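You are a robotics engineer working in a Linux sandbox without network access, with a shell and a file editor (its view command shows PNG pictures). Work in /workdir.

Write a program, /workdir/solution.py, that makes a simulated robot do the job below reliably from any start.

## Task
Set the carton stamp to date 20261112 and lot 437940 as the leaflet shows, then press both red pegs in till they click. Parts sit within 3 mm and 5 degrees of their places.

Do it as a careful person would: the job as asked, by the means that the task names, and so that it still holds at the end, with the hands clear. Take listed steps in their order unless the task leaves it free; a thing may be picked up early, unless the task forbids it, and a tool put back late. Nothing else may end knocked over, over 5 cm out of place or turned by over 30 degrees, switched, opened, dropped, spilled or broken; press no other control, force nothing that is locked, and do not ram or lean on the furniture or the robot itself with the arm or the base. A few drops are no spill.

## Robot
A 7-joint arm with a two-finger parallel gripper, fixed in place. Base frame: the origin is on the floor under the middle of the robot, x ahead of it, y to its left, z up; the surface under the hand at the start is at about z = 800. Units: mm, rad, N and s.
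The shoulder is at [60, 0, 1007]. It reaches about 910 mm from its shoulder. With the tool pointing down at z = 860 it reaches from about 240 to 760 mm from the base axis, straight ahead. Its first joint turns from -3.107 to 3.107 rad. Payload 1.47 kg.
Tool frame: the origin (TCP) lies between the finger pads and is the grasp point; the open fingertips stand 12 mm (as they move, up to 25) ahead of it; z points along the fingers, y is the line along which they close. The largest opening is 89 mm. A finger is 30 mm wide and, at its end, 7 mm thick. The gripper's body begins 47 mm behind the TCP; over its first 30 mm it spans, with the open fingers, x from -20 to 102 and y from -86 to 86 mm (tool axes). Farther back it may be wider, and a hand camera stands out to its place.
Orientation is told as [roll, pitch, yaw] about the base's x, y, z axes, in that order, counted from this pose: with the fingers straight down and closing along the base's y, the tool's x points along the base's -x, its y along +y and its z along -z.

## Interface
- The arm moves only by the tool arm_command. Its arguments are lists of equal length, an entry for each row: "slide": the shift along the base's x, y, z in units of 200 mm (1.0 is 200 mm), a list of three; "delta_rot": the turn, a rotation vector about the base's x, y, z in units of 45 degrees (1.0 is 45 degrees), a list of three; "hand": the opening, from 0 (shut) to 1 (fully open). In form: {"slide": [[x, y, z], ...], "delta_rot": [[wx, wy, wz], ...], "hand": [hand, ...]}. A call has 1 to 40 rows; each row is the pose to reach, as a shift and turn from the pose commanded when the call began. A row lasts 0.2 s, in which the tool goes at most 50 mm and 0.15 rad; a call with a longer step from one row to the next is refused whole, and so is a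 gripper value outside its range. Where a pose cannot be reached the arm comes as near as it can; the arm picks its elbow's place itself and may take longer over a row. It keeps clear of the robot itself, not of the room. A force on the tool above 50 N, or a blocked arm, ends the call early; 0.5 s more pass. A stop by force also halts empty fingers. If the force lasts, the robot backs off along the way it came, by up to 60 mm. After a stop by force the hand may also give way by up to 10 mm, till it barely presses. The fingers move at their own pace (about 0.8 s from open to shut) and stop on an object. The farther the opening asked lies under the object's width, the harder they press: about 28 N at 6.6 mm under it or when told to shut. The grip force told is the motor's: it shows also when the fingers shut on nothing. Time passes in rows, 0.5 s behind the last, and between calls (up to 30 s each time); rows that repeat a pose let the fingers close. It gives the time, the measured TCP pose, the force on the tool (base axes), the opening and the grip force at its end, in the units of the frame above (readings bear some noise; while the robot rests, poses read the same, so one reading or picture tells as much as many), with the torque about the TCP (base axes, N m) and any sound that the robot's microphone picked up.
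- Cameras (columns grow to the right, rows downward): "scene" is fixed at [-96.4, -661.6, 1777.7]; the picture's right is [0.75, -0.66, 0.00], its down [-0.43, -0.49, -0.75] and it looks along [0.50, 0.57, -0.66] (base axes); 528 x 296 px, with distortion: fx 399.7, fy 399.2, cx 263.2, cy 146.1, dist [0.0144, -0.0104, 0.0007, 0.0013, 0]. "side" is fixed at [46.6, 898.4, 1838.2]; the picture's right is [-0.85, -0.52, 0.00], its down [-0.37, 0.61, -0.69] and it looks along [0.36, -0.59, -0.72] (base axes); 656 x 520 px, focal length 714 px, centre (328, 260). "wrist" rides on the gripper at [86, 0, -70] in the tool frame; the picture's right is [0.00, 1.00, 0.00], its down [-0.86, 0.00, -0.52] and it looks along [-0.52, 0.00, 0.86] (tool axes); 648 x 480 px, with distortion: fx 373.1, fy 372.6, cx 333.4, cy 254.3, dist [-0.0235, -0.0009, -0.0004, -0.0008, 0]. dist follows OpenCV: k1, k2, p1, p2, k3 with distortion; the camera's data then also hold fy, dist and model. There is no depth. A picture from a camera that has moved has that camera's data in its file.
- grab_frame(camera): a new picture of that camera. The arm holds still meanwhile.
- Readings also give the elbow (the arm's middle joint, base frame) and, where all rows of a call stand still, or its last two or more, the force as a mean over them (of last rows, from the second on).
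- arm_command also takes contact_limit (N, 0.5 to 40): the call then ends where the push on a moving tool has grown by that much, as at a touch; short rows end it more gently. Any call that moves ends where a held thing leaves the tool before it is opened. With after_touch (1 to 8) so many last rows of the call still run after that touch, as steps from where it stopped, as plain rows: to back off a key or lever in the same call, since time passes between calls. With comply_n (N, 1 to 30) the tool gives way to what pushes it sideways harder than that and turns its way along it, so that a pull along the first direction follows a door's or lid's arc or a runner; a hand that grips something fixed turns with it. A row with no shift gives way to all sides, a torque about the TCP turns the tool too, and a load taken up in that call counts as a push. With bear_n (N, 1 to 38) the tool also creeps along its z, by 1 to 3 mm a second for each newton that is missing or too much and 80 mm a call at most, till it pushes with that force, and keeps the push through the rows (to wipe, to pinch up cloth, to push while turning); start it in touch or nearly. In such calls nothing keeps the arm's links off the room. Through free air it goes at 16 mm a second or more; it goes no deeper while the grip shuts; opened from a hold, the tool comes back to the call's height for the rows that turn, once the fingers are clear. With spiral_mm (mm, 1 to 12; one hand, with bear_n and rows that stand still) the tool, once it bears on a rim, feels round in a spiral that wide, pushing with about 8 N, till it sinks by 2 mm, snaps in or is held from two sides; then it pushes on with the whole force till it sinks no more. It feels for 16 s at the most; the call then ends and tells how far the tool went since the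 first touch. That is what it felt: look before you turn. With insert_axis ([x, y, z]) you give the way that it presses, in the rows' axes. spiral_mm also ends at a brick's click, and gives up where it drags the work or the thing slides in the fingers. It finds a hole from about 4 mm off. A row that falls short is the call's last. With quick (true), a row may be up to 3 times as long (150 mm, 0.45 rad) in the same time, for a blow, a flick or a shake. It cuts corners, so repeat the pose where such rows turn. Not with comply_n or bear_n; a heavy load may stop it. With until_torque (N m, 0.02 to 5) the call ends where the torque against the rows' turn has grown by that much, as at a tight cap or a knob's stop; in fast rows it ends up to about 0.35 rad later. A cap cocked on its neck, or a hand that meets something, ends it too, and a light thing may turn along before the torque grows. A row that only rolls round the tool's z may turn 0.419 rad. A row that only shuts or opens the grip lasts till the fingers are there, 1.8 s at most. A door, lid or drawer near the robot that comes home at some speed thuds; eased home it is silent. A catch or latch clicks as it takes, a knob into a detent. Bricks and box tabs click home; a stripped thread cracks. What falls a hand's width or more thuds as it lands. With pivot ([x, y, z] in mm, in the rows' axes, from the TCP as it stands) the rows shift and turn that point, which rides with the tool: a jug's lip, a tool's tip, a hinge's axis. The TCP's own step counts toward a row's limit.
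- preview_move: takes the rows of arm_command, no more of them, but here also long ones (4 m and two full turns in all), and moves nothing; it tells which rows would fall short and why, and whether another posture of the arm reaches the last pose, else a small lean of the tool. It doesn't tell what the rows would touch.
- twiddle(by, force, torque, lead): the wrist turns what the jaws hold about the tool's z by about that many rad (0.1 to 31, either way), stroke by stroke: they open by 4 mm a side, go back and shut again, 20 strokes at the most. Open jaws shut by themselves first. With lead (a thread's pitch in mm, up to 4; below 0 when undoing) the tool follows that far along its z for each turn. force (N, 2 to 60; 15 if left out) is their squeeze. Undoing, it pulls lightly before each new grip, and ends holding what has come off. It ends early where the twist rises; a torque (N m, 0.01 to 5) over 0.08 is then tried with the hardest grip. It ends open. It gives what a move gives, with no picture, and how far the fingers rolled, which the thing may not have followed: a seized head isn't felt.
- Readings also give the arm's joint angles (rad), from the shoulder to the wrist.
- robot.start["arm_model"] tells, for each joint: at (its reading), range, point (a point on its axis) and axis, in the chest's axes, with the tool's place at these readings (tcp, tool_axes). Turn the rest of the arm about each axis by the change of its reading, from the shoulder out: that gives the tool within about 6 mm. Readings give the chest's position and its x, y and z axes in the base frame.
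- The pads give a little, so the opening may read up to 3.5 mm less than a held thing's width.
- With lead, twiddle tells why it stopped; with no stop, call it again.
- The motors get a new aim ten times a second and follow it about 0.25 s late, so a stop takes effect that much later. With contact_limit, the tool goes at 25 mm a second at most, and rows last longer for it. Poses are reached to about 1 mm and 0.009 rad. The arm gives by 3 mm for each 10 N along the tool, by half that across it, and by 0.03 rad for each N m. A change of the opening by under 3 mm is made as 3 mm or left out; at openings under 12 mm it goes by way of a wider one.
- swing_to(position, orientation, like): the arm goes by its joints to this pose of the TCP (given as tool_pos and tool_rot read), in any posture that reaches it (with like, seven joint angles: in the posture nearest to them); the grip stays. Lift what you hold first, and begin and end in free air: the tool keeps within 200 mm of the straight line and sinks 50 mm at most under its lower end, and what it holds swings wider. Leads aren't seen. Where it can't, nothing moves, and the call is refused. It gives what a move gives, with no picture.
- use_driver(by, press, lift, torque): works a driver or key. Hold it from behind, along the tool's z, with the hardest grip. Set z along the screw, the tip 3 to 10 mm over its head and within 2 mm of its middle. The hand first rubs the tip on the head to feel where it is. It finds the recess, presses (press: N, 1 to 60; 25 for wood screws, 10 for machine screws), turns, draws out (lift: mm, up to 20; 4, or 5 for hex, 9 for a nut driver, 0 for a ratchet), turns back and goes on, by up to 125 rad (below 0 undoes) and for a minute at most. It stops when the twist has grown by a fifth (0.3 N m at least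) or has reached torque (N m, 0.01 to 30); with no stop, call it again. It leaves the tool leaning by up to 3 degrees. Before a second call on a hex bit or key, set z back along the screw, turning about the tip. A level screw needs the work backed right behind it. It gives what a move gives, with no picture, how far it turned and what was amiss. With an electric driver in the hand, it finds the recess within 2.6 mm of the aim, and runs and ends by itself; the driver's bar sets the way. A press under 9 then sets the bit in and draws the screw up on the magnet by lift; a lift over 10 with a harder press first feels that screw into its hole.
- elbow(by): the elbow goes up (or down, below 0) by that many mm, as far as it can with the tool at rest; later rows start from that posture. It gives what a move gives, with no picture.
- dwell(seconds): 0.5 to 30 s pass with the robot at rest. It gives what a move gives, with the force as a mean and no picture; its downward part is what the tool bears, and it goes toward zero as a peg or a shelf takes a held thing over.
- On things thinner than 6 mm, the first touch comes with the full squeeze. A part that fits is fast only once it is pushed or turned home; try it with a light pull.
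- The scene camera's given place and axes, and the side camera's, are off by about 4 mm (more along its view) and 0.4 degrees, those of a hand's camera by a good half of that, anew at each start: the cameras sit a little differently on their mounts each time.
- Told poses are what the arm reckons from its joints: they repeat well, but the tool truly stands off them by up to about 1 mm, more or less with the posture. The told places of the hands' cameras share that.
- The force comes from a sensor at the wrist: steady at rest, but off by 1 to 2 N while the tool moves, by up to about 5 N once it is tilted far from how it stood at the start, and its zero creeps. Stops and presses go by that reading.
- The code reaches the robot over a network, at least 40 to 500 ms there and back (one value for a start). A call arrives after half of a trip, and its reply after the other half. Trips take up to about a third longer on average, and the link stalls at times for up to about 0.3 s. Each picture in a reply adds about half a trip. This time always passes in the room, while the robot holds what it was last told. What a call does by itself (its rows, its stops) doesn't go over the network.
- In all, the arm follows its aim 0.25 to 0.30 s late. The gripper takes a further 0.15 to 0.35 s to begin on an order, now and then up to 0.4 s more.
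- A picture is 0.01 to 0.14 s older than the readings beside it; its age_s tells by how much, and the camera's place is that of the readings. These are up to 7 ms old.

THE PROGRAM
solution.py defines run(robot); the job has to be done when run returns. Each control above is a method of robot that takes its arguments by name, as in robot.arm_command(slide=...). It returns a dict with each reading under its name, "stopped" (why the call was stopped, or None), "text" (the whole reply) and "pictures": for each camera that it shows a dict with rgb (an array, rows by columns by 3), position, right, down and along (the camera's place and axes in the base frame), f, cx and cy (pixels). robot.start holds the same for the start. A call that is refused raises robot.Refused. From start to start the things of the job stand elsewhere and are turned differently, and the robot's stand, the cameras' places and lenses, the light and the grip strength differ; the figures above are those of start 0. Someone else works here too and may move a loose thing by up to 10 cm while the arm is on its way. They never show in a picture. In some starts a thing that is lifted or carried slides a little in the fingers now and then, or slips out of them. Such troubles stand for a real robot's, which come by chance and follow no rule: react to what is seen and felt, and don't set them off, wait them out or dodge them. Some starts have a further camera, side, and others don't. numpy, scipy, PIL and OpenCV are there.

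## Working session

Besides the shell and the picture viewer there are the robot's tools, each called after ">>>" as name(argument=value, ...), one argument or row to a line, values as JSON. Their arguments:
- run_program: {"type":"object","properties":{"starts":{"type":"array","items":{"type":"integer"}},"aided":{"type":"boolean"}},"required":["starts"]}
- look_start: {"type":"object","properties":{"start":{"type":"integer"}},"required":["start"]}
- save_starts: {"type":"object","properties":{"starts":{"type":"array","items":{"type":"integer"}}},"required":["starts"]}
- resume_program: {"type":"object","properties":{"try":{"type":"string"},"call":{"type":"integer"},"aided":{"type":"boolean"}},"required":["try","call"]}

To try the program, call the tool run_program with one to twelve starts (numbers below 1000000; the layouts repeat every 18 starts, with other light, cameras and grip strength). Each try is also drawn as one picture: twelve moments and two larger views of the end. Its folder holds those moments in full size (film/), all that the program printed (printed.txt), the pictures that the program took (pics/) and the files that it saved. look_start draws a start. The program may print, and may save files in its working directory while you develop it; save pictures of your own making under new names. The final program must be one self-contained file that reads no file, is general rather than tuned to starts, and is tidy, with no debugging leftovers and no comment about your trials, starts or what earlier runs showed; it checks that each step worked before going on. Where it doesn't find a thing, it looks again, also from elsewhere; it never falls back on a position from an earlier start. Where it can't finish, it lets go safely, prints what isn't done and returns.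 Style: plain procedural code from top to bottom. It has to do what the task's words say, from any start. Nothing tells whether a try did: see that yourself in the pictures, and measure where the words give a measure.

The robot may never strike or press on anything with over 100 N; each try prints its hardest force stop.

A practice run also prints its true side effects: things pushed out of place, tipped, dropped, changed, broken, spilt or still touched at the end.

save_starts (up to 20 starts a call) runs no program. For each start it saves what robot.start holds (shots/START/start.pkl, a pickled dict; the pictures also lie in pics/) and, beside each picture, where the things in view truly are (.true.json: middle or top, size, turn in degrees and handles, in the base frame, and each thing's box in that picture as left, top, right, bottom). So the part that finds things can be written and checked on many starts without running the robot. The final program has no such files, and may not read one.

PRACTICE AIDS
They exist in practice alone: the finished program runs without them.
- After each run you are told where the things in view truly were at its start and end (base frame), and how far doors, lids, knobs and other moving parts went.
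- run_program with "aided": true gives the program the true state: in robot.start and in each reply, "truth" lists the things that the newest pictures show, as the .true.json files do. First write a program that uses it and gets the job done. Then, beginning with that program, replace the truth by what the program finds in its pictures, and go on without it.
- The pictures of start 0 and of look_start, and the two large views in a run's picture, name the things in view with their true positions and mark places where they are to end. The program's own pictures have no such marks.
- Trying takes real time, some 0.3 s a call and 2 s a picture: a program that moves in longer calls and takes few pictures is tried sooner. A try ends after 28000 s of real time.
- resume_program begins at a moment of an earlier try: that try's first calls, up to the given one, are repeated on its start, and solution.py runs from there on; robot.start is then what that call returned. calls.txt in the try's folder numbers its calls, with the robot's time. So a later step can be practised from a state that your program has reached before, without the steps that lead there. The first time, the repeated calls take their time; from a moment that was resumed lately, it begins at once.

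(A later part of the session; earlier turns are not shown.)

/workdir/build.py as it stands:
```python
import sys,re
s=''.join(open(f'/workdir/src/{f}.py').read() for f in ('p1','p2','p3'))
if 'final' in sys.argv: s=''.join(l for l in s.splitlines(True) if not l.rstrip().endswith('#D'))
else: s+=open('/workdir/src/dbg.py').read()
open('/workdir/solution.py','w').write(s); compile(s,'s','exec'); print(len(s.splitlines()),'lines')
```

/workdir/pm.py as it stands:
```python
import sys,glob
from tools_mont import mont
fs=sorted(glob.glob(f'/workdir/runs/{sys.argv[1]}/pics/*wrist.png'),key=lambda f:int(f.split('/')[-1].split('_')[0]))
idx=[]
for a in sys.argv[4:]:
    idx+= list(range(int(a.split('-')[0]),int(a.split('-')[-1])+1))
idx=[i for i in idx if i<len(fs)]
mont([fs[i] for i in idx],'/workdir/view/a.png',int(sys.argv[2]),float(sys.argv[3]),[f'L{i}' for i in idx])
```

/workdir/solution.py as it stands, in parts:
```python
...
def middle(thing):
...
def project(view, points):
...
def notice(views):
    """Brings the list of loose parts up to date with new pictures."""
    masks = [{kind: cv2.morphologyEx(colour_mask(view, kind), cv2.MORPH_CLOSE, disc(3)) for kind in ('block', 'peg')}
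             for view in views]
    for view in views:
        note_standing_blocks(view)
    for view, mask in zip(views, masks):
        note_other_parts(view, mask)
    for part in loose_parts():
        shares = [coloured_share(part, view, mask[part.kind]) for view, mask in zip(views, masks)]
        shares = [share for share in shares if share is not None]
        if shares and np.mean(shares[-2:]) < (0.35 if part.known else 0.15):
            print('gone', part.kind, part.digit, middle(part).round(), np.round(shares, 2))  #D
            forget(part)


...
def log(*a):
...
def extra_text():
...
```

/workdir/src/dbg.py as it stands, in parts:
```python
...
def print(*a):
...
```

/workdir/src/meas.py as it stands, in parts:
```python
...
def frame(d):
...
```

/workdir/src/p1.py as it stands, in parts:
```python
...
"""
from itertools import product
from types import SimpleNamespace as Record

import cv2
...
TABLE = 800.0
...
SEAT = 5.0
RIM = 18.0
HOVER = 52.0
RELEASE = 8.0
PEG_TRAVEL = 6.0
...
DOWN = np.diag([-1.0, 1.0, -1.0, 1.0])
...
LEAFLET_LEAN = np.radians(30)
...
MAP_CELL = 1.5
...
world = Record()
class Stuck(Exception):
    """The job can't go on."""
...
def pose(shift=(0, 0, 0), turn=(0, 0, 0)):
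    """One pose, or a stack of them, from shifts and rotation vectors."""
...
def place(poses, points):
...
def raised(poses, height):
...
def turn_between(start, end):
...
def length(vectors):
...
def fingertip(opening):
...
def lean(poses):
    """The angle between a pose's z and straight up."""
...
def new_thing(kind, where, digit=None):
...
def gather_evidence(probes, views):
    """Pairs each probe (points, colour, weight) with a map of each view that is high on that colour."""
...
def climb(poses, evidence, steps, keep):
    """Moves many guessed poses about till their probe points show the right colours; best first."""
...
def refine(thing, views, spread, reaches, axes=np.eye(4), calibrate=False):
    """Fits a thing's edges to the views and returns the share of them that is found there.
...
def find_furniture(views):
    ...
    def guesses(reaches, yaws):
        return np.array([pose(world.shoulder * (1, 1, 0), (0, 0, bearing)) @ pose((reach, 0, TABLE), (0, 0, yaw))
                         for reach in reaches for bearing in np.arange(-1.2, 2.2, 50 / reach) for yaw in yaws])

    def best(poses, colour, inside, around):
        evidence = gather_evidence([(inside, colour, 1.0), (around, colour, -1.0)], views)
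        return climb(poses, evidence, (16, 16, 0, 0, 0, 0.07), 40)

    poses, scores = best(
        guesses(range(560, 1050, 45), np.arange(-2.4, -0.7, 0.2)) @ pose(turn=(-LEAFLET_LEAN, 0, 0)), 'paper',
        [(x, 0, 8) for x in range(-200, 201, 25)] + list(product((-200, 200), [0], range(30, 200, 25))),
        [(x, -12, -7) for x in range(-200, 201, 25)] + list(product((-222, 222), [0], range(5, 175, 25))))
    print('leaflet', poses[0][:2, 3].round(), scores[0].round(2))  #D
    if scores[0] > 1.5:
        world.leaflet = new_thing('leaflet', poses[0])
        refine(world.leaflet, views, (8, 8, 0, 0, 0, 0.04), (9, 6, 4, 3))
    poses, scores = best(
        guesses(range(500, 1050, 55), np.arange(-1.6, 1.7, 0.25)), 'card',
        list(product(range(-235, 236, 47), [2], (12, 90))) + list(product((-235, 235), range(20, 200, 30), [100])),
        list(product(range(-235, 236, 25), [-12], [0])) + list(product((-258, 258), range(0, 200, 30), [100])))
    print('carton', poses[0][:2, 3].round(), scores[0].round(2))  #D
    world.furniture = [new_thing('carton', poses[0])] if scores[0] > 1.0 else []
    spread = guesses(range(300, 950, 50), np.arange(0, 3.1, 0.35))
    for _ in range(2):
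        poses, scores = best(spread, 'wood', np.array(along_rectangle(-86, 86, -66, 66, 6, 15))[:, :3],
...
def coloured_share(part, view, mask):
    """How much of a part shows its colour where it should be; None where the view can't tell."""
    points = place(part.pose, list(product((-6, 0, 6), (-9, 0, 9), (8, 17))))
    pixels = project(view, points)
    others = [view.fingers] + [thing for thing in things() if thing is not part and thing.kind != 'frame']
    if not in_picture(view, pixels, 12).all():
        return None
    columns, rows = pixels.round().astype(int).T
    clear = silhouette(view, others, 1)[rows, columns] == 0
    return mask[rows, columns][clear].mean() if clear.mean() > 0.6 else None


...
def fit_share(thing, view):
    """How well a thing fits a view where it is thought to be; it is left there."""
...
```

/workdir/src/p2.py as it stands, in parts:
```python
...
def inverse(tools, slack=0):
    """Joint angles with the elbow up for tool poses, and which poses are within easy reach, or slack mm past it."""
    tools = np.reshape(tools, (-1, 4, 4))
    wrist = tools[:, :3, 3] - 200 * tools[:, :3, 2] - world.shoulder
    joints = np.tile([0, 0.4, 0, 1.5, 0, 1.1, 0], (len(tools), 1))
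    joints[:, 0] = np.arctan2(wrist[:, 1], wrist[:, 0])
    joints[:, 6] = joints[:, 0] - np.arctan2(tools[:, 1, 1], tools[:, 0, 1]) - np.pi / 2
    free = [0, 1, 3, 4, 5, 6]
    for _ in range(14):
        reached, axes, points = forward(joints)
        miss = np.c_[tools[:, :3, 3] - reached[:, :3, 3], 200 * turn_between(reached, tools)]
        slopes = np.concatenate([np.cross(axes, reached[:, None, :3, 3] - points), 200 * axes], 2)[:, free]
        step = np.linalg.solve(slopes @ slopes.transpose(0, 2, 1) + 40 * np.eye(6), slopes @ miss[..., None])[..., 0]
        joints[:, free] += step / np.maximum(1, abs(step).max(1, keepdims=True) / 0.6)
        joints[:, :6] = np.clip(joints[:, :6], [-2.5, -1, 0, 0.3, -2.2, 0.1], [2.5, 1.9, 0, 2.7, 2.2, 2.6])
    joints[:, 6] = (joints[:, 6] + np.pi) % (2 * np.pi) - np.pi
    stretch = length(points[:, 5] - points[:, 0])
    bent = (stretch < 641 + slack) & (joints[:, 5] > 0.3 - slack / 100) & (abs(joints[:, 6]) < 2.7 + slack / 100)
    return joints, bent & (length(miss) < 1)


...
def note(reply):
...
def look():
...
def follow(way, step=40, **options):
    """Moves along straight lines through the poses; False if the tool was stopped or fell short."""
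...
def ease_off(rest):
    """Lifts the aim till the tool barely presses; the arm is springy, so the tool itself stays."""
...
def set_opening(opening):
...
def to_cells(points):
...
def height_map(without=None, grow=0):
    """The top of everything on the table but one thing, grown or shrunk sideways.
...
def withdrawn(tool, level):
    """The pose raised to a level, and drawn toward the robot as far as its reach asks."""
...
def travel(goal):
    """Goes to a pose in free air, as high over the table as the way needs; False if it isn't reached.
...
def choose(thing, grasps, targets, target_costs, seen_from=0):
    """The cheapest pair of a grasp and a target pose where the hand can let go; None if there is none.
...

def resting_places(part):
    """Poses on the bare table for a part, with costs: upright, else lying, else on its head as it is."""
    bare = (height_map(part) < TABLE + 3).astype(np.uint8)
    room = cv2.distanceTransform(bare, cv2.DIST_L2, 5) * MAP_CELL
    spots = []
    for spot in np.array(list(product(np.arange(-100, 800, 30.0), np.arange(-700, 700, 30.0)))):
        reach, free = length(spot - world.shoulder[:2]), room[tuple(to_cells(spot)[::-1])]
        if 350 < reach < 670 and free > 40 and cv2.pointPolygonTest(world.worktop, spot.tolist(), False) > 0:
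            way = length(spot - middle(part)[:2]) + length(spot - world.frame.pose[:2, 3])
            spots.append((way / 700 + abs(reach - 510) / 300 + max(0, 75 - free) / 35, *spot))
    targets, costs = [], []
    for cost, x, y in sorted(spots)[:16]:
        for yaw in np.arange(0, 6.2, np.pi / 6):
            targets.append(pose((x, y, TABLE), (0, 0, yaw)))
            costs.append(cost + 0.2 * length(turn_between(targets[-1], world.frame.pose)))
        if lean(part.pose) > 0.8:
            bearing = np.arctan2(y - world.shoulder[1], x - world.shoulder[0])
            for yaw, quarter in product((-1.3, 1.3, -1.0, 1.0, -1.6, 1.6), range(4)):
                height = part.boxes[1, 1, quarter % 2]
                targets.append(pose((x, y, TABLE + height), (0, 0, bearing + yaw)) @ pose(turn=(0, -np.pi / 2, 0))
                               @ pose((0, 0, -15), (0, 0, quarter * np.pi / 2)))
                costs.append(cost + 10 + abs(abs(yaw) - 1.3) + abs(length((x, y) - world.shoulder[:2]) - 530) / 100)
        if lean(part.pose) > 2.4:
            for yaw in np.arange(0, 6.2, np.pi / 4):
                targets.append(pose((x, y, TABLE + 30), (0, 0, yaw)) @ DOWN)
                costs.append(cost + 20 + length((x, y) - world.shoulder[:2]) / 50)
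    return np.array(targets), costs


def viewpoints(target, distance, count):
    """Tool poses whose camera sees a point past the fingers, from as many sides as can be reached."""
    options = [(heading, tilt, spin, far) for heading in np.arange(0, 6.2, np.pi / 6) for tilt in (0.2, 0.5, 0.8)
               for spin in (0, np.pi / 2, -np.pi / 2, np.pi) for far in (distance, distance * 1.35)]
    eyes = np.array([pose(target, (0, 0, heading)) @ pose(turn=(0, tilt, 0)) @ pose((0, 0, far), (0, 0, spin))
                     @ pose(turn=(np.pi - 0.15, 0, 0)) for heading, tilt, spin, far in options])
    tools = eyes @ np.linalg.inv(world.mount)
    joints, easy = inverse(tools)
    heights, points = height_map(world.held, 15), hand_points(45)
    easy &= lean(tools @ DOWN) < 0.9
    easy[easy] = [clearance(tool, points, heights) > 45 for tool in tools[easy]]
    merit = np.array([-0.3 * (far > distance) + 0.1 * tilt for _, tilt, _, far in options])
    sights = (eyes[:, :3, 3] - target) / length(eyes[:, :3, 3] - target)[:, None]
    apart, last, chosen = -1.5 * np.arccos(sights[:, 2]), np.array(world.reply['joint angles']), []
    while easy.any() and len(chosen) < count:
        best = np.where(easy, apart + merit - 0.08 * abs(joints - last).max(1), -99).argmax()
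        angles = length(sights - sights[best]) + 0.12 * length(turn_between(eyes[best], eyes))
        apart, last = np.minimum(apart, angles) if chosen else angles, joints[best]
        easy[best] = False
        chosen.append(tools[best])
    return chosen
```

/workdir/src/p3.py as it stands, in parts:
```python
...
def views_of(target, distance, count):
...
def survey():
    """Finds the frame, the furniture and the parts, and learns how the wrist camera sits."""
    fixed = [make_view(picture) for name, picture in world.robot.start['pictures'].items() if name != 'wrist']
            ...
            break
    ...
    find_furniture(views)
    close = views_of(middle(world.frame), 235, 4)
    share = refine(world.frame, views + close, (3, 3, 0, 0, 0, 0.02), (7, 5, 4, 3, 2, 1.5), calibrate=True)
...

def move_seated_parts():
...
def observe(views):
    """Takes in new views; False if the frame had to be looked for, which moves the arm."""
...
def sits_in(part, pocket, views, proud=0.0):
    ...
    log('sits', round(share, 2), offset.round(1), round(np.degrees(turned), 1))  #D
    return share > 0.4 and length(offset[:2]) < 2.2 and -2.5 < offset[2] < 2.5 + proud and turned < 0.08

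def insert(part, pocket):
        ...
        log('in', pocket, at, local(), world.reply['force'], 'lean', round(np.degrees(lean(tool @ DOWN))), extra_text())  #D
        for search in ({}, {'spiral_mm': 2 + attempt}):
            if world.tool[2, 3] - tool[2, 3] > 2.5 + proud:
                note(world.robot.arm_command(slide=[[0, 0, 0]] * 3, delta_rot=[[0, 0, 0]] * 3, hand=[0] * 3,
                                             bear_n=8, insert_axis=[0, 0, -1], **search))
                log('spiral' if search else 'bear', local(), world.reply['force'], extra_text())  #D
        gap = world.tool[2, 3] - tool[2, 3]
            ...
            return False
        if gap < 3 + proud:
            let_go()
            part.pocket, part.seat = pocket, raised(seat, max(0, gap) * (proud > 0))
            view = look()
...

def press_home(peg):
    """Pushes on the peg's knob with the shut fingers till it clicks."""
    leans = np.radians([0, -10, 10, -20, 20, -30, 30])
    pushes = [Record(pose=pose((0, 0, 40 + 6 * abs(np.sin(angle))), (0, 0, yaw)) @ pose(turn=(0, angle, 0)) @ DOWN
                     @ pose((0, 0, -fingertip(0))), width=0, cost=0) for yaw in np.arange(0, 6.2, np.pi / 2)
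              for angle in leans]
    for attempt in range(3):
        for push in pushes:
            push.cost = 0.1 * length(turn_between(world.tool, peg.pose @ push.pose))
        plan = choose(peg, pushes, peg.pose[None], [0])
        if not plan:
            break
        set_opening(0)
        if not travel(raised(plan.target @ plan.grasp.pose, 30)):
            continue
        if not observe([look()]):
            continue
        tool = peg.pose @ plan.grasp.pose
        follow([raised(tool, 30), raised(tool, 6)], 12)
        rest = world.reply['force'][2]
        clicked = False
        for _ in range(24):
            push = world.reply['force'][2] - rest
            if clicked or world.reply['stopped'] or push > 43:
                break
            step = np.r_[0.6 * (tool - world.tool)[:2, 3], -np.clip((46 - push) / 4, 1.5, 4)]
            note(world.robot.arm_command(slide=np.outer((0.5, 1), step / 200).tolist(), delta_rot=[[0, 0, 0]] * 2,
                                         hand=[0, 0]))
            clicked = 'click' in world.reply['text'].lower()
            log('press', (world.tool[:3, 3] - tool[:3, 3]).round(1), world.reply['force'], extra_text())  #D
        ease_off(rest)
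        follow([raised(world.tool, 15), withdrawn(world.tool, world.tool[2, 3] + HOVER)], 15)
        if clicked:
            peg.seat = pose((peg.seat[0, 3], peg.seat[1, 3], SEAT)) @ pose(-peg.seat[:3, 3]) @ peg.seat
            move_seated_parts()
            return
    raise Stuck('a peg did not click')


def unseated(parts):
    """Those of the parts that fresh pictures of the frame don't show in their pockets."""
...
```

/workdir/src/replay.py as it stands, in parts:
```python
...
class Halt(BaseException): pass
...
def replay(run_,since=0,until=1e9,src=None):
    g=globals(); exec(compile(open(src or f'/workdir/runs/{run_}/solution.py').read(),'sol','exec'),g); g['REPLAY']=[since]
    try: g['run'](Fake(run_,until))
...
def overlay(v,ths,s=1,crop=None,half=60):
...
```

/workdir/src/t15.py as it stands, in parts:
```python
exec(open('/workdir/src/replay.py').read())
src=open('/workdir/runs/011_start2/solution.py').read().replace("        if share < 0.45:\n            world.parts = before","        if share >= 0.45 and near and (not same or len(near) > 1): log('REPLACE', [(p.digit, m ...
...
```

```bash
cd /workdir && for d in runs/011_* runs/012_*; do echo -n "$(basename $d) "; grep -h "leaflet\|carton\|board" $d/trace.txt | cut -d' ' -f3- | tr '\n' ' '; echo; done; python3 pm.py 012_start12 4 0.5 1-9 78 79 80; python3 - <<'EOF'
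import glob
from tools_mont import mont
fs=[f for s in (12,4,9,17) for f in sorted(glob.glob(f'/workdir/shots/{s}/pics/*scene.png')+glob.glob(f'/workdir/shots/{s}/pics/*side.png'))]
print(fs)
EOF
```

```text
011_start0 leaflet [823. 144.] 3.71 carton [655. 555.] 1.72 board [631. 289.] 4.55 board [ 630. -209.] 4.46 
011_start1 leaflet [799.  50.] 4.46 carton [664. 552.] 1.38 board [631. 290.] 4.61 board [ 599. -209.] 2.83 
011_start12 leaflet [934.  59.] 2.8 carton [739. 561.] 2.18 board [ 730. -208.] 4.29 board [731. 291.] 3.88 
011_start2 leaflet [802. -20.] 4.37 carton [649. 554.] 1.56 board [ 628. -211.] 4.54 board [632. 289.] 4.37 
011_start3 leaflet [828.  22.] 4.08 carton [642. 610.] 2.07 board [633. 341.] 5.18 board [ 678. -191.] 4.78 
011_start8 leaflet [816.  70.] 3.73 carton [695. 654.] 1.62 board [631. 389.] 4.72 board [ 629. -110.] 4.21 
012_start0 leaflet [822. 144.] 3.58 carton [655. 553.] 1.7 board [631. 290.] 4.63 board [ 630. -210.] 4.42 
012_start1 leaflet [798.  51.] 4.44 carton [667. 555.] 1.39 board [630. 292.] 4.46 board [ 630. -208.] 4.02 
012_start11 leaflet [808. 210.] 3.77 carton [642. 604.] 1.94 board [630. 341.] 4.72 board [ 629. -159.] 4.28 
012_start12 leaflet [706. 549.] 2.77 carton [749. 556.] 2.19 board [ 731. -209.] 4.23 board [731. 291.] 3.95 
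012_start13 leaflet [655. 515.] 3.86 carton [206. 705.] 1.85 board [380. 491.] 5.08 board [736. 153.] 4.15 
012_start14 leaflet [831.  44.] 3.98 carton [648. 506.] 2.61 board [ 631. -258.] 4.05 board [641. 235.] 3.87 
012_start17 leaflet [488. 671.] 3.65 carton [ 76. 853.] 1.55 board [242. 651.] 4.42 board [594. 296.] 4.3 
012_start2 leaflet [800. -23.] 4.34 carton [643. 547.] 1.55 board [ 628. -211.] 4.61 board [631. 288.] 4.11 
012_start4 leaflet [820. -33.] 4.24 carton [643. 449.] 3.9 board [560. 146.] 3.62 board [ 631. -310.] 3.22 
012_start5 leaflet [828. -41.] 4.25 carton [650. 452.] 1.54 board [593. 184.] 4.62 board [ 631. -308.] 3.99 
012_start8 leaflet [814.  70.] 3.77 carton [693. 652.] 1.64 board [632. 388.] 4.89 board [ 629. -111.] 4.46 
012_start9 leaflet [673. 496.] 3.98 carton [217. 716.] 1.51 board [370. 522.] 4.32 board [736. 158.] 3.77 
['/workdir/shots/12/pics/000_scene.png', '/workdir/shots/12/pics/000_side.png', '/workdir/shots/4/pics/000_scene.png', '/workdir/shots/4/pics/000_side.png', '/workdir/shots/9/pics/000_scene.png', '/workdir/shots/9/pics/000_side.png', '/workdir/shots/17/pics/000_scene.png', '/workdir/shots/17/pics/000_side.png']
```

View /workdir/view/a.png

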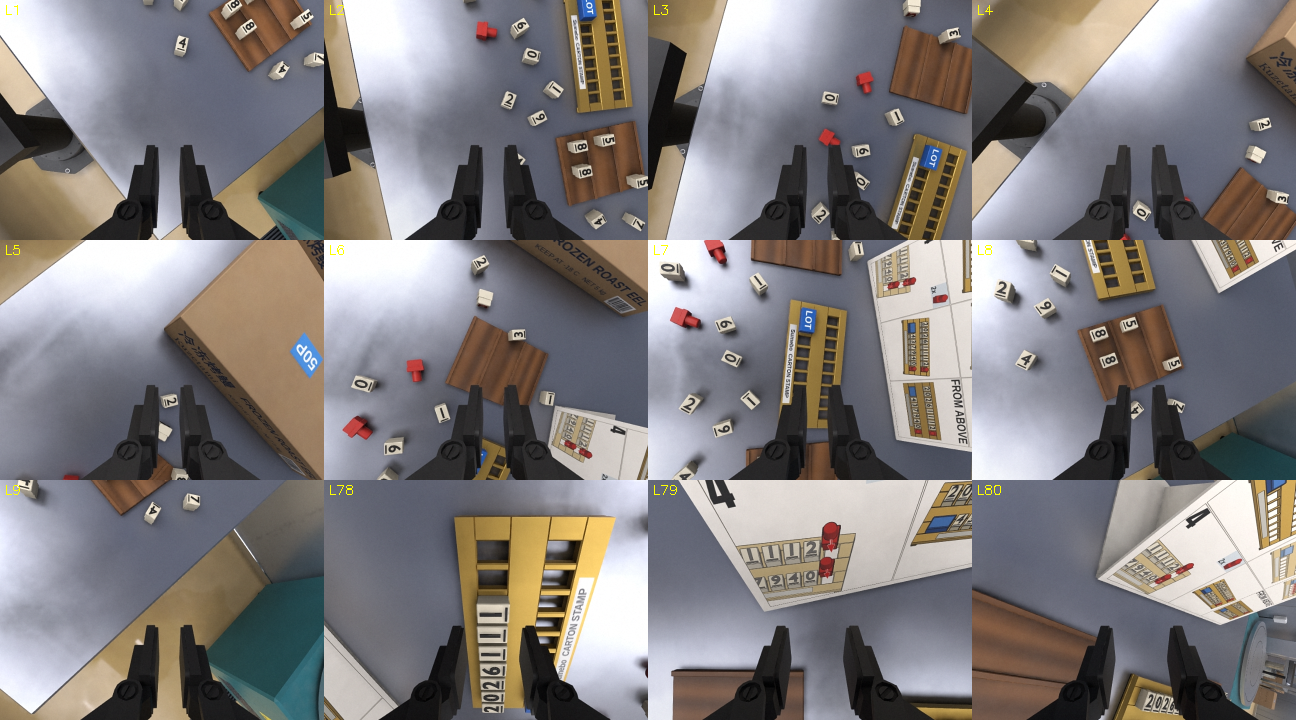

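```bash
cd /workdir && cat > src/t17.py <<'EOF'
exec(open('/workdir/src/replay.py').read())
run_,t=sys.argv[1],float(sys.argv[2])
src=open(f'/workdir/runs/{run_}/solution.py').read().replace("            print('gone', part.kind","            if part.known: KEEP.append((views[-1],masks[-1][part.kind],Record(**vars(part)),shares))\n            print('gone', part.kind")
KEEP=[]; open(f'/tmp/s{run_}.py','w').write(src)
replay(run_,1e9,t,f'/tmp/s{run_}.py')
ims=[]
for v,m,p,s in KEEP:
    a=overlay(v,[p],2,middle(p),70); v2=Record(**vars(v)); v2.rgb=np.dstack([m*255]*3); ims.append(np.vstack([a,overlay(v2,[p],2,middle(p),70)])); builtins.print(p.digit,s,project(v,middle(p)))
if ims: cv2.imwrite(f'/workdir/view/g{run_}.png',np.hstack(ims))
EOF
grep -c "gone block [0-9]" runs/012_*/trace.txt; grep -h "gone block [0-9]" runs/012_start{0,1,2,5,8,9,11,13,14,17}/trace.txt | head -30; (python3 src/t17.py 012_start12 100 & python3 src/t17.py 011_start12 160; wait); python3 -c "
import cv2,numpy as np
cv2.imwrite('/workdir/view/a.png',np.hstack([cv2.imread('/workdir/view/g012_start12.png'),cv2.imread('/workdir/view/g011_start12.png')]))"
```

```text
runs/012_start0/trace.txt:1
runs/012_start1/trace.txt:0
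runs/012_start11/trace.txt:0
runs/012_start12/trace.txt:9
runs/012_start13/trace.txt:0
runs/012_start14/trace.txt:3
runs/012_start17/trace.txt:0
runs/012_start2/trace.txt:1
runs/012_start4/trace.txt:0
runs/012_start5/trace.txt:0
runs/012_start8/trace.txt:0
runs/012_start9/trace.txt:0
254s L42 gone block 1 [761.  91. 815.] [0.]
259s L37 gone block 1 [686. 470. 815.] [0.]
163s L30 gone block 5 [ 630. -210.  820.] [0.33]
163s L30 gone block 8 [ 570. -260.  821.] [0.33]
365s L64 gone block 0 [641. 261. 822.] [0.22]
HALT until
3 [np.float64(0.25)] [380.91271427 394.02030553]
HALT until
3 [np.float64(0.0)] [385.04384416 405.8902476 ]
```

View /workdir/view/a.png

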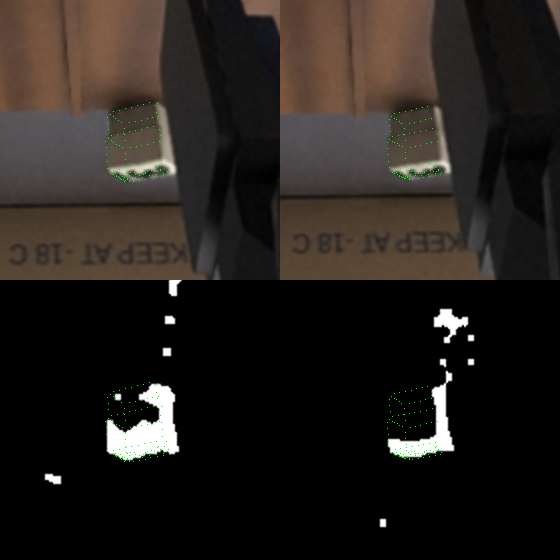

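```bash
cd /workdir && cat > sub.py <<'EOF'
def sub(f,pairs):
    p=open(f).read()
    for a,b in pairs:
        assert p.count(a)==1,(f,a,p.count(a))
        p=p.replace(a,b)
    open(f,'w').write(p)
EOF
python3 - <<'EOF'
from sub import sub
sub('src/p1.py',[
("""    def best(poses, colour, inside, around):
        evidence = gather_evidence([(inside, colour, 1.0), (around, colour, -1.0)], views)
        return climb(poses, evidence, (16, 16, 0, 0, 0, 0.07), 40)
""","""    def best(poses, colour, inside, around, unlike=()):
        probes = [(inside, colour, 1.0), (around, colour, -1.0)] + [(inside, other, -0.7) for other in unlike]
        return climb(poses, gather_evidence(probes, views), (16, 16, 0, 0, 0, 0.07), 40)
"""),
("list(product((-222, 222), [0], range(5, 175, 25))))\n    print('leaflet'","list(product((-222, 222), [0], range(5, 175, 25))), ['card'])\n    print('leaflet'"),
("""    return mask[rows, columns][clear].mean() if clear.mean() > 0.6 else None
""","""    if clear.mean() < 0.6:
        return None
    share = mask[rows, columns][clear].mean()
    return 1.0 if share < 0.35 and part.known and fit_share(part, view) > 0.5 else share
"""),
('"""How much of a part shows its colour where it should be; None where the view can\'t tell."""','"""How much of a part shows, by its colour or its edges, where it should be; None where the view can\'t tell."""'),
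("        refine(world.leaflet, views, (8, 8, 0, 0, 0, 0.04), (9, 6, 4, 3))","        refine(world.leaflet, views, (8, 8, 0, 0, 0, 0.04), (9, 6, 4, 3))\n        print('leaflet', world.leaflet.pose[:2, 3].round(), round(refine(world.leaflet, views, (8, 8, 0, 0, 0, 0.04), (3, 2)), 2))  #D"),
])
sub('src/p2.py',[
("[2.5, 1.9, 0, 2.7, 2.2, 2.6]","[2.5, 1.9, 0, 2.95, 2.2, 2.6]"),
])
p=open('src/p2.py').read()
a=p.index("def resting_places"); b=p.index("def viewpoints")
p=p[:a]+'''def resting_places(part):
    """Poses on the bare table for a part, with costs: upright, else lying, else on its head as it is.

    A lying part is laid across the arm's reach, with room behind its head for the leaning hand that rights it.
    """
    room = cv2.distanceTransform((height_map(part) < TABLE + 3).astype(np.uint8), cv2.DIST_L2, 5) * MAP_CELL
    upright, lying, inverted = [], [], []
    for spot in np.array(list(product(np.arange(-100, 800, 30.0), np.arange(-700, 700, 30.0), [TABLE]))):
        x, y, _ = spot - world.shoulder
        reach, free = np.hypot(x, y), room[tuple(to_cells(spot)[::-1])]
        if 350 < reach < 670 and free > 40 and cv2.pointPolygonTest(world.worktop, spot[:2].tolist(), False) > 0:
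            cost = (length(spot - middle(part)) + length(spot - world.frame.pose[:3, 3])) / 700
            cost += abs(reach - 510) / 300 + max(0, 75 - free) / 35 + part.failures * world.random.random()
            upright.append((cost, pose(spot)))
            inverted.append((cost + 20 + reach / 50, raised(pose(spot), 30) @ DOWN))
            for yaw in (-1.6, -1.3, -1.0, 1.0, 1.3, 1.6):
                laid = pose(spot, (0, 0, np.arctan2(y, x) + yaw)) @ pose(turn=(0, -np.pi / 2, 0))
                behind = room[tuple(to_cells(place(laid, [(0, 0, 70)])[0])[::-1])]
                lying.append((cost + 10 + abs(abs(yaw) - 1.3) + abs(reach - 530) / 100 + max(0, 90 - behind) / 10, laid))
    options = []
    for cost, spot in sorted(upright, key=itemgetter(0))[:16]:
        turned = spot @ pose(turn=np.outer(np.arange(0, 6.2, np.pi / 6), (0, 0, 1)))
        options += zip(cost + 0.2 * length(turn_between(turned, world.frame.pose)), turned)
    for (cost, laid), quarter in product(sorted(lying, key=itemgetter(0))[:60 * (lean(part.pose) > 0.8)], range(4)):
        options.append((cost, raised(laid, part.boxes[1, 1, quarter % 2]) @ pose((0, 0, -15), (0, 0, quarter * np.pi / 2))))
    for (cost, spot), eighth in product(sorted(inverted, key=itemgetter(0))[:16 * (lean(part.pose) > 2.4)], range(8)):
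        options.append((cost, spot @ pose(turn=(0, 0, eighth * np.pi / 4))))
    return np.array([target for _, target in options]), [cost for cost, _ in options]


'''+p[b:]
open('src/p2.py','w').write(p)
sub('src/p1.py',[("from itertools import product\n","from itertools import product\nfrom operator import itemgetter\n")])
p=open('src/p3.py').read()
a=p.index("def press_home"); b=p.index("def unseated")
p=p[:a]+'''def press_home(peg):
    """Pushes on the peg's knob with the shut fingers, a little harder each time, till it clicks."""
    leans = np.radians([0, -10, 10, -20, 20, -30, 30])
    pushes = [Record(pose=pose((0, 0, 40 + 6 * abs(np.sin(angle))), (0, 0, yaw)) @ pose(turn=(0, angle, 0)) @ DOWN
                     @ pose((0, 0, -fingertip(0))), width=0, cost=0) for yaw in np.arange(0, 6.2, np.pi / 2)
              for angle in leans]
    proud = peg.seat[2, 3] - SEAT
    for attempt in range(3):
        for push in pushes:
            push.cost = 0.1 * length(turn_between(world.tool, peg.pose @ push.pose))
        plan = choose(peg, pushes, peg.pose[None], [0])
        if not plan:
            break
        set_opening(0)
        if not travel(raised(plan.target @ plan.grasp.pose, 30)) or not observe([look()]):
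            continue
        tool = peg.pose @ plan.grasp.pose
        follow([raised(tool, 30), raised(tool, 5)], 12)
        rest, home = np.array(world.reply['force']), False
        for _ in range(24):
            force, off = length(world.reply['force'] - rest), (world.tool - tool)[:3, 3]
            home = any(sound in world.reply['text'] for sound in ('snap', 'click')) or force > 25 and off[2] < 1.5 - proud
            if home or world.reply['stopped'] or force > 43:
                break
            step = np.r_[0.6 * (off[:2].clip(-1, 1) - off[:2]), -np.clip((46 - force) / 5, 1.5, 3.5)]
            note(world.robot.arm_command(slide=np.outer((0.5, 1), step / 200).tolist(), delta_rot=[[0, 0, 0]] * 2,
                                         hand=[0, 0]))
            log('press', (world.tool[:3, 3] - tool[:3, 3]).round(1), round(proud, 1), world.reply['force'], extra_text())  #D
        ease_off(rest[2])
        follow([raised(world.tool, 15), withdrawn(world.tool, world.tool[2, 3] + HOVER)], 15)
        if home:
            peg.seat = raised(peg.seat, -proud)
            move_seated_parts()
            return
    raise Stuck('a peg did not click')


'''+p[b:]
open('src/p3.py','w').write(p)
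EOF
python3 build.py; cat > src/t18.py <<'EOF'
exec(open('/workdir/src/replay.py').read())
import io,contextlib
src=open('/workdir/solution.py').read().replace("    close = views_of(middle(world.frame), 235, 4)","    raise Halt('x')")
open(f'/tmp/f{sys.argv[1]}.py','w').write(src)
b=io.StringIO()
with contextlib.redirect_stdout(b): replay(sys.argv[1],0,60,f'/tmp/f{sys.argv[1]}.py')
builtins.print(sys.argv[1],' '.join(l.split(' ',2)[2] for l in b.getvalue().split('\n') if 'leaflet' in l or 'carton' in l))
EOF
nproc; ls runs | grep "^01[12]" | xargs -P 6 -n1 python3 src/t18.py; python3 src/t14.py peg 0 | cut -c1-130
```

```text
1615 lines
2
011_start8 leaflet [817.  70.] 5.05 leaflet [817.  72.] 0.48 carton [695. 654.] 1.62
011_start2 leaflet [801. -20.] 5.83 leaflet [797. -14.] 0.54 carton [649. 554.] 1.56
011_start1 leaflet [797.  50.] 5.92 leaflet [798.  42.] 0.46 carton [664. 552.] 1.38
011_start12 leaflet [699. -66.] 4.12 leaflet [702. -65.] 0.15 carton [739. 561.] 2.18
011_start0 leaflet [822. 144.] 4.99 leaflet [822. 145.] 0.49 carton [655. 555.] 1.72
011_start3 leaflet [827.  24.] 5.59 leaflet [830.  22.] 0.45 carton [642. 610.] 2.07
012_start0 leaflet [821. 144.] 4.82 leaflet [821. 138.] 0.44 carton [655. 553.] 1.7
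012_start14 leaflet [832.  44.] 5.34 leaflet [831.  45.] 0.53 carton [648. 506.] 2.61
012_start13 leaflet [656. 515.] 5.19 leaflet [657. 518.] 0.57 carton [206. 705.] 1.85
012_start1 leaflet [795.  50.] 5.91 leaflet [798.  43.] 0.47 carton [667. 555.] 1.39
012_start11 leaflet [808. 209.] 5.07 leaflet [807. 218.] 0.56 carton [642. 604.] 1.94
012_start12 leaflet [698. -63.] 4.05 leaflet [700. -65.] 0.16 carton [749. 556.] 2.19
012_start17 leaflet [487. 669.] 4.85 leaflet [489. 667.] 0.48 carton [ 76. 853.] 1.55
012_start2 leaflet [800. -23.] 5.78 leaflet [798. -24.] 0.54 carton [643. 547.] 1.55
012_start5 leaflet [827. -42.] 5.7 leaflet [828. -46.] 0.62 carton [650. 452.] 1.54
012_start4 leaflet [821. -31.] 5.62 leaflet [827. -31.] 0.55 carton [643. 449.] 3.9
012_start8 leaflet [817.  71.] 5.08 leaflet [816.  72.] 0.57 carton [693. 652.] 1.64
012_start9 leaflet [673. 497.] 5.34 leaflet [680. 493.] 0.67 carton [217. 716.] 1.51
350  0/ 0:90 c0.6 |  0/ 0:90 c0.6 | 60/30: 0 c1.4 | 60/30: 0 c1.4 |  0/ 0:90 c0.4 |  0/ 0:90 c0.6 |  0/ 0:90 c0.6
425  0/ 0:90 c0.6 |  0/ 0:90 c0.6 | 60/30: 0 c1.3 | 60/30: 0 c1.3 | 60/30: 0 c1.4 |  0/ 0:90 c0.6 |  0/ 0:90 c0.6
500  0/ 0:90 c0.6 | 60/30: 0 c1.4 | 60/30: 0 c1.2 | 60/30: 0 c1.2 | 60/30: 0 c1.2 |  0/ 0:90 c0.6 |  0/ 0:90 c0.6
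575  0/ 0:90 c0.6 | 60/30: 0 c1.3 | 60/30: 0 c1.1 | 60/30: 0 c1.0 |  0/ 0:90 c0.4 |  0/ 0:90 c0.6 |  0/ 0:90 c0.6
650  0/ 0:90 c0.6 | 60/30: 0 c1.2 | 60/30: 0 c1.0 | 60/30: 0 c1.0 |  0/ 0:90 c0.4 |  0/ 0:90 c0.6 |  0/ 0:90 c0.6
725 10/10:90 c0.7 | 60/30: 0 c1.0 | 60/30: 0 c1.0 | none          | 10/10:90 c0.7 | 10/10:90 c0.8 | 10/10:90 c0.7
800 20/20:90 c1.1 | 60/30: 0 c1.0 | none          | none          | none          | 30/30:90 c0.8 | 30/30:90 c1.0
```

```bash
cd /workdir && python3 - <<'EOF'
p=open('src/p1.py').read()
a=p.index("    poses, scores = best(\n        guesses(range(560"); b=p.index("    poses, scores = best(\n        guesses(range(500")
p=p[:a]+'''    spread = guesses(range(560, 1050, 45), np.arange(-2.4, -0.7, 0.2)) @ pose(turn=(-LEAFLET_LEAN, 0, 0))
    fits = []
    while len(fits) < 4 and not any(share > 0.38 for share, _ in fits):
        poses, scores = best(
            spread, 'paper', [(x, 0, 8) for x in range(-200, 201, 25)] + list(product((-200, 200), [0], range(30, 200, 25))),
            [(x, -12, -7) for x in range(-200, 201, 25)] + list(product((-222, 222), [0], range(5, 175, 25))),
            ['card', 'brass'])
        leaflet = new_thing('leaflet', poses[0])
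        fits.append((refine(leaflet, views, (8, 8, 0, 0, 0, 0.04), (9, 6, 4, 3, 2)), leaflet))
        spread = spread[length(spread[:, :2, 3] - poses[0][:2, 3]) > 130]
        print('leaflet', leaflet.pose[:2, 3].round(), scores[0].round(2), round(fits[-1][0], 2))  #D
    share, leaflet = max(fits, key=itemgetter(0))
    world.leaflet = leaflet if share > 0.22 else None
'''+p[b:]
open('src/p1.py','w').write(p)
EOF
python3 build.py; ls runs | grep "^01[12]" | xargs -P 2 -n1 python3 src/t18.py
```

```text
1619 lines
011_start0 leaflet [822. 141.] 6.22 0.48 carton [655. 555.] 1.72
011_start1 leaflet [798.  42.] 7.39 0.46 carton [664. 552.] 1.38
011_start2 leaflet [797. -14.] 7.29 0.54 carton [649. 554.] 1.56
011_start12 leaflet [519. 148.] 5.78 0.09 leaflet [554. -28.] 5.62 0.07 leaflet [582. 153.] 5.58 0.1 leaflet [ 535. -104.] 5.44 0.08 carton [739. 560.] 2.18
011_start3 leaflet [830.  23.] 7.04 0.45 carton [642. 610.] 2.07
011_start8 leaflet [818.  64.] 6.36 0.52 carton [695. 654.] 1.62
012_start0 leaflet [822. 138.] 6.07 0.49 carton [655. 553.] 1.7
012_start1 leaflet [798.  43.] 7.38 0.47 carton [667. 555.] 1.39
012_start11 leaflet [807. 218.] 6.35 0.6 carton [642. 604.] 1.94
012_start13 leaflet [657. 518.] 6.5 0.58 carton [206. 705.] 1.85
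012_start12 leaflet [ 669. -203.] 5.55 0.14 leaflet [582. 154.] 5.55 0.11 leaflet [544. -30.] 5.9 0.11 leaflet [591. -22.] 5.1 0.08 carton [751. 558.] 2.19
012_start14 leaflet [831.  45.] 6.69 0.53 carton [648. 506.] 2.61
012_start17 leaflet [490. 667.] 6.07 0.48 carton [ 76. 853.] 1.55
012_start2 leaflet [798. -24.] 7.23 0.55 carton [643. 547.] 1.55
012_start4 leaflet [827. -31.] 7.03 0.56 carton [643. 449.] 3.9
012_start5 leaflet [828. -46.] 7.15 0.61 carton [650. 452.] 1.54
012_start9 leaflet [680. 493.] 6.69 0.66 carton [217. 716.] 1.51
012_start8 leaflet [822.  63.] 6.37 0.37 leaflet [534.   8.] 6.06 0.13 leaflet [569. 134.] 6.12 0.12 leaflet [535. -56.] 5.67 0.11 carton [694. 652.] 1.64
```

```bash
cd /workdir && python3 - <<'EOF'
from sub import sub
sub('src/p1.py',[("unlike=()):","also=()):"),("[(inside, other, -0.7) for other in unlike]","[(inside, other, 0.7) for other in also]"),("['card', 'brass'])","['block'])"),("share > 0.38 for","share > 0.33 for")])
EOF
python3 build.py; ls runs | grep "^01[12]" | xargs -P 2 -n1 python3 src/t18.py
```

```text
1619 lines
011_start0 leaflet [821. 138.] 2.66 0.39 carton [655. 555.] 1.72
011_start1 leaflet [798.  42.] 4.66 0.46 carton [664. 552.] 1.38
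011_start12 leaflet [938.  59.] 2.11 0.6 carton [739. 561.] 2.18
011_start2 leaflet [797. -14.] 5.21 0.52 carton [649. 554.] 1.56
011_start3 leaflet [825.  15.] 3.26 0.81 carton [642. 610.] 2.07
011_start8 leaflet [818.  64.] 2.6 0.53 carton [695. 654.] 1.62
012_start0 leaflet [822. 138.] 2.56 0.46 carton [655. 553.] 1.7
012_start1 leaflet [798.  43.] 4.16 0.47 carton [667. 555.] 1.39
012_start11 leaflet [807. 218.] 2.61 0.57 carton [642. 604.] 1.94
012_start12 leaflet [934.  57.] 2.09 0.72 carton [749. 556.] 2.19
012_start13 leaflet [657. 518.] 3.0 0.59 carton [206. 705.] 1.85
012_start14 leaflet [831.  45.] 2.98 0.53 carton [648. 506.] 2.61
012_start17 leaflet [490. 667.] 2.57 0.49 carton [ 76. 853.] 1.55
012_start2 leaflet [797. -15.] 4.05 0.59 carton [643. 547.] 1.55
012_start4 leaflet [827. -31.] 3.25 0.55 carton [643. 449.] 3.9
012_start5 leaflet [828. -46.] 3.18 0.6 carton [650. 452.] 1.54
012_start8 leaflet [827.  62.] 2.75 0.68 carton [693. 652.] 1.64
012_start9 leaflet [680. 493.] 5.25 0.66 carton [217. 716.] 1.51
```

```bash
cd /workdir && cat > sm.sh <<'EOF'
#!/bin/bash
# summary of unusual events
for r in "${@:2}"; do echo "== $r  in:$(grep -c ' in (' runs/$1_start$r/trace.txt) bear:$(grep -c ' bear ' runs/$1_start$r/trace.txt) spiral:$(grep -c ' spiral ' runs/$1_start$r/trace.txt)"; grep -v " frame 0\.\| grip 0\| in (\| sits 0\.[5-9]\| gripped 0\.[3-9]\| take [0-9a-z]* 0\.[5-9].* True\| spiral \| bear \|find_frame\|leaflet\|carton\|board\| press \|new block\|new peg\|gone block None\|left the tool.*\[\|L13 frame\| parts \|SHORT None.*, 1[0-9]\.[0-9]\] \[\|SHORT None.*, [5-9]\.[0-9]\] \[" runs/$1_start$r/trace.txt | cut -c1-105 | sed 's/  */ /g; s/stopped in row.*//' ; done
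EOF
chmod +x sm.sh; ./sm.sh 012 0 2 11 14 | awk '!/ down /' | head -90; grep -h -A1 " bear " runs/012_start{0,1}/trace.txt | cut -c1-150 | head -24
```

```text
== 0  in:16 bear:3 spiral:3
199s L32 SHORT 
224s L36 SLID 0.56 [0.4 0. 0.3] [-0. -1.7 0.1]
236s L37 examine block 1 [761. 91. 815.]
254s L42 gone block 1 [761. 91. 815.] [0.]
254s L42 changed
326s L52 SHORT 
349s L53 SLID 0.85 [-2.1 -0.2 4.1] [-0.2 3.7 0. ]
457s L68 LOST 9 [ 516. -196. 892.] 
574s L86 examine peg None [764. 39. 814.]
592s L90 identify peg None 0.0 [0.56 0.55 0.32 0.25 0.14] [764.6 40.1 810.4] [-1. 0.02 0.02]
615s L93 SHORT 
682s L99 SHORT 
== 2  in:16 bear:12 spiral:11
75s L16 SHORT 
111s L20 SHORT 
158s L24 SHORT 
185s L28 SHORT 
222s L32 SHORT 
252s L36 SHORT 
259s L37 gone block 1 [686. 470. 815.] [0.]
259s L37 changed
294s L43 SLID 0.73 [-0.8 -0.1 4.2] [ 0.2 -0.1 -0.1]
299s L43 SHORT 
321s L46 SHORT 
350s L50 SHORT 
381s L54 SHORT 
394s L56 take 4 0.83 False [-0.1 0. 0. ] [664. 59. 815.] lean 1 open 41
394s L56 examine block 4 [664. 59. 815.]
471s L67 SHORT 
504s L71 SHORT 
533s L75 SHORT 
563s L79 SLID 0.77 [-1.5 0.2 4.3] [0.1 2.1 0.2]
597s L83 SHORT 
617s L87 examine peg None [701. -22. 814.]
633s L91 identify peg None 0.0 [0.62 0.62 0.37 0.36 0.18] [700.9 -19.8 809.7] [-1. 0. 0.04]
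741s L103 SLID 0.47 [ 0.1 -0. 0.7] [-0.2 2.1 0. ]
747s L103 SHORT 
754s L104 sits 0.44 [-0.4 -1.1 9.3] 1.8
763s L107 examine peg None [621. -25. 831.]
775s L111 identify peg None 0.0 [0.62 0.61 0.36 0.35 0.34] [621.2 -25. 830.8] [-0.04 0.07 1. ]
798s L114 SHORT 
801s L115 sits 0.44 [ 0.3 -0.9 7. ] 0.9
== 11  in:17 bear:5 spiral:4
55s L16 SLID 0.59 [ 0.6 -0.1 1.1] [ 0.2 -0.1 0. ]
85s L20 SHORT 
276s L48 SHORT 
294s L51 LOST 3 [640. 276. 893.] 
304s L54 examine block None [670. 232. 814.]
316s L58 identify block 0 0.83 [0.79 0.78 0.49 0.48 0.47] [667.9 231.4 814.9] [ 0.01 1. -0.02]
316s L58 examine block None [556. 373. 814.]
330s L62 identify block 3 0.77 [0.77 0.77 0.54 0.52 0.5 ] [564.2 369.2 820.6] [0. 1. 0.03]
356s L65 SHORT 
381s L68 SHORT 
479s L84 SHORT 
498s L87 SHORT 
518s L87 SHORT None [-0.8 5.3 -2.3] [-0.6, -0.1, -0.6] [0.244, 0.272, -0.274, 1.939, 0.093, 0.941, 1.492
525s L88 SHORT 
546s L88 SHORT None [-5.4 -6.7 -3.6] [-0.4, -0.1, -0.7] [0.237, 0.271, -0.283, 1.943, 0.073, 0.956, 1.501
547s L89 SLID 0.6 [0.1 0.4 3.4] [ 0. -1.9 0.2]
552s L89 SHORT 
579s L94 examine peg None [374. 30. 814.]
591s L98 identify peg None 0.0 [0.71 0.71 0.36 0.31 0.19] [372.9 28.3 810.8] [-1. -0.01 -0.02]
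611s L101 SHORT 
629s L104 SHORT 
652s L107 SHORT 
694s L113 SHORT 
712s L116 SHORT 
730s L119 SHORT 
754s L122 SHORT 
773s L125 SHORT 
796s L128 SHORT 
818s L131 SHORT 
836s L134 SHORT 
876s L140 SHORT 
900s L143 SHORT 
919s L146 SHORT 
941s L149 SHORT 
960s L152 SHORT 
== 14  in:15 bear:1 spiral:0
60s L14 bad width 0.0
163s L30 gone block 5 [ 630. -210. 820.] [0.33]
163s L30 gone block 8 [ 570. -260. 821.] [0.33]
243s L41 examine block None [575. 139. 814.]
257s L45 identify block None 0.0 [0.58 0.58 0.47 0.44 0.4 ] [574.5 139.5 809.9] [-1. 0. -0.03]
278s L48 SHORT 
305s L51 examine block None [470. 199. 815.]
345s L59 examine block None [634. 141. 814.]
360s L63 identify block None 0.0 [0.65 0.62 0.45 0.44 0.39] [634.9 140.4 810. ] [-1. 0.01 -0.01]
365s L64 gone block 0 [641. 261. 822.] [0.22]
200s L32 bear [ 0.3  1.  10.2] [-4.1, -1.8, 8.5] ['mean force: [-3.23, -1.9, 6.43]']
204s L32 spiral [ 0.9 -1.3  0.2] [0.1, -0.7, 0.0] ['mean force: [-1.45, -1.45, 5.09]', 'the tool went since the first touch: [-1.8, -0.4, -10.1]', 'st
--
328s L52 bear [0.1 0.5 3.2] [-1.8, -0.9, 9.8] ['mean force: [-1.78, -0.83, 7.33]']
345s L52 spiral [0.2 0.3 3.2] [5.2, -1.9, 5.4] ['mean force: [-0.07, -2.12, 7.43]', 'the tool went since the first touch: [-0.3, -0.1, 0.0]']
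--
684s L99 bear [ 0.3  0.8 10.9] [-2.0, -0.8, 7.1] ['mean force: [-1.46, -0.59, 4.95]']
701s L99 spiral [0.2 0.3 6.7] [-0.9, -0.8, 8.4] ['mean force: [-1.38, -0.5, 7.66]', 'the tool went since the first touch: [-0.5, -0.2, -4.4]']
--
60s L16 bear [-0.1 -0.4  9.9] [-5.9, 0.6, 9.8] ['mean force: [-4.65, 0.0, 7.25]']
62s L16 spiral [-0.4  1.2  0.2] [0.5, -0.4, 0.9] ['mean force: [-1.82, -0.24, 5.75]', 'the tool went since the first touch: [-1.5, 0.1, -9.9]', 'stopp
--
123s L25 bear [-0.6 -0.5 10.3] [-4.0, -1.7, 9.4] ['mean force: [-3.22, -1.5, 6.85]']
126s L25 spiral [-1.1  1.   0.1] [-0.1, -0.5, -0.1] ['mean force: [-1.74, -0.91, 5.74]', 'the tool went since the first touch: [-1.5, -0.3, -10.2]', '
--
150s L29 bear [-0.1 -0.2 10.3] [-6.4, -1.3, 9.9] ['mean force: [-5.11, -1.18, 7.4]']
152s L29 spiral [-1.1  1.3 -0.2] [-0.3, -0.7, 0.4] ['mean force: [-2.12, -1.04, 5.36]', 'the tool went since the first touch: [-1.8, -1.0, -10.3]', 's
--
174s L33 bear [-0.3 -0.2  3.7] [0.1, -1.7, 0.0] ['mean force: [-0.82, -1.06, 0.7]']
192s L33 spiral [-0.  -0.1 -0.1] [-5.3, -1.1, 8.5] ['mean force: [-3.05, -1.38, 7.75]', 'the tool went since the first touch: [0.1, 0.0, -0.1]']
--
216s L37 bear [0.3 0.2 0.9] [-0.4, 0.0, 0.0] ['mean force: [-0.68, -0.04, 0.0]']
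219s L38 sits 0.82 [0.2 1.1 0.3] 0.8
--
```

```bash
cd /workdir && python3 - <<'EOF'
from sub import sub
sub('src/p3.py',[
("""        for search in ({}, {'spiral_mm': 2 + attempt}):
            if world.tool[2, 3] - tool[2, 3] > 2.5 + proud:
                note(world.robot.arm_command(slide=[[0, 0, 0]] * 3, delta_rot=[[0, 0, 0]] * 3, hand=[0] * 3,
                                             bear_n=8, insert_axis=[0, 0, -1], **search))
""","""        for limit, rows, search in ((2 + proud, 9, {}), (ON_RIM, 2, {'spiral_mm': 2 + attempt})):
            if world.tool[2, 3] - tool[2, 3] > limit:
                note(world.robot.arm_command(slide=[[0, 0, 0]] * rows, delta_rot=[[0, 0, 0]] * rows, hand=[0] * rows,
                                             bear_n=8, insert_axis=[0, 0, -1], **search))
"""),
("        if gap < 3 + proud:\n","        if gap < ON_RIM:\n"),
("raised(seat, max(0, gap) * (proud > 0))","raised(seat, np.clip(gap, 0, proud))"),
("-2.5 < offset[2] < 2.5 + proud and","-2.5 < offset[2] < 2.5 + 1.5 * proud and"),
])
sub('src/p1.py',[("HOVER = 52.0\n","ON_RIM = 8.3\nHOVER = 52.0\n")])
EOF
python3 build.py
```

```text
1620 lines
```

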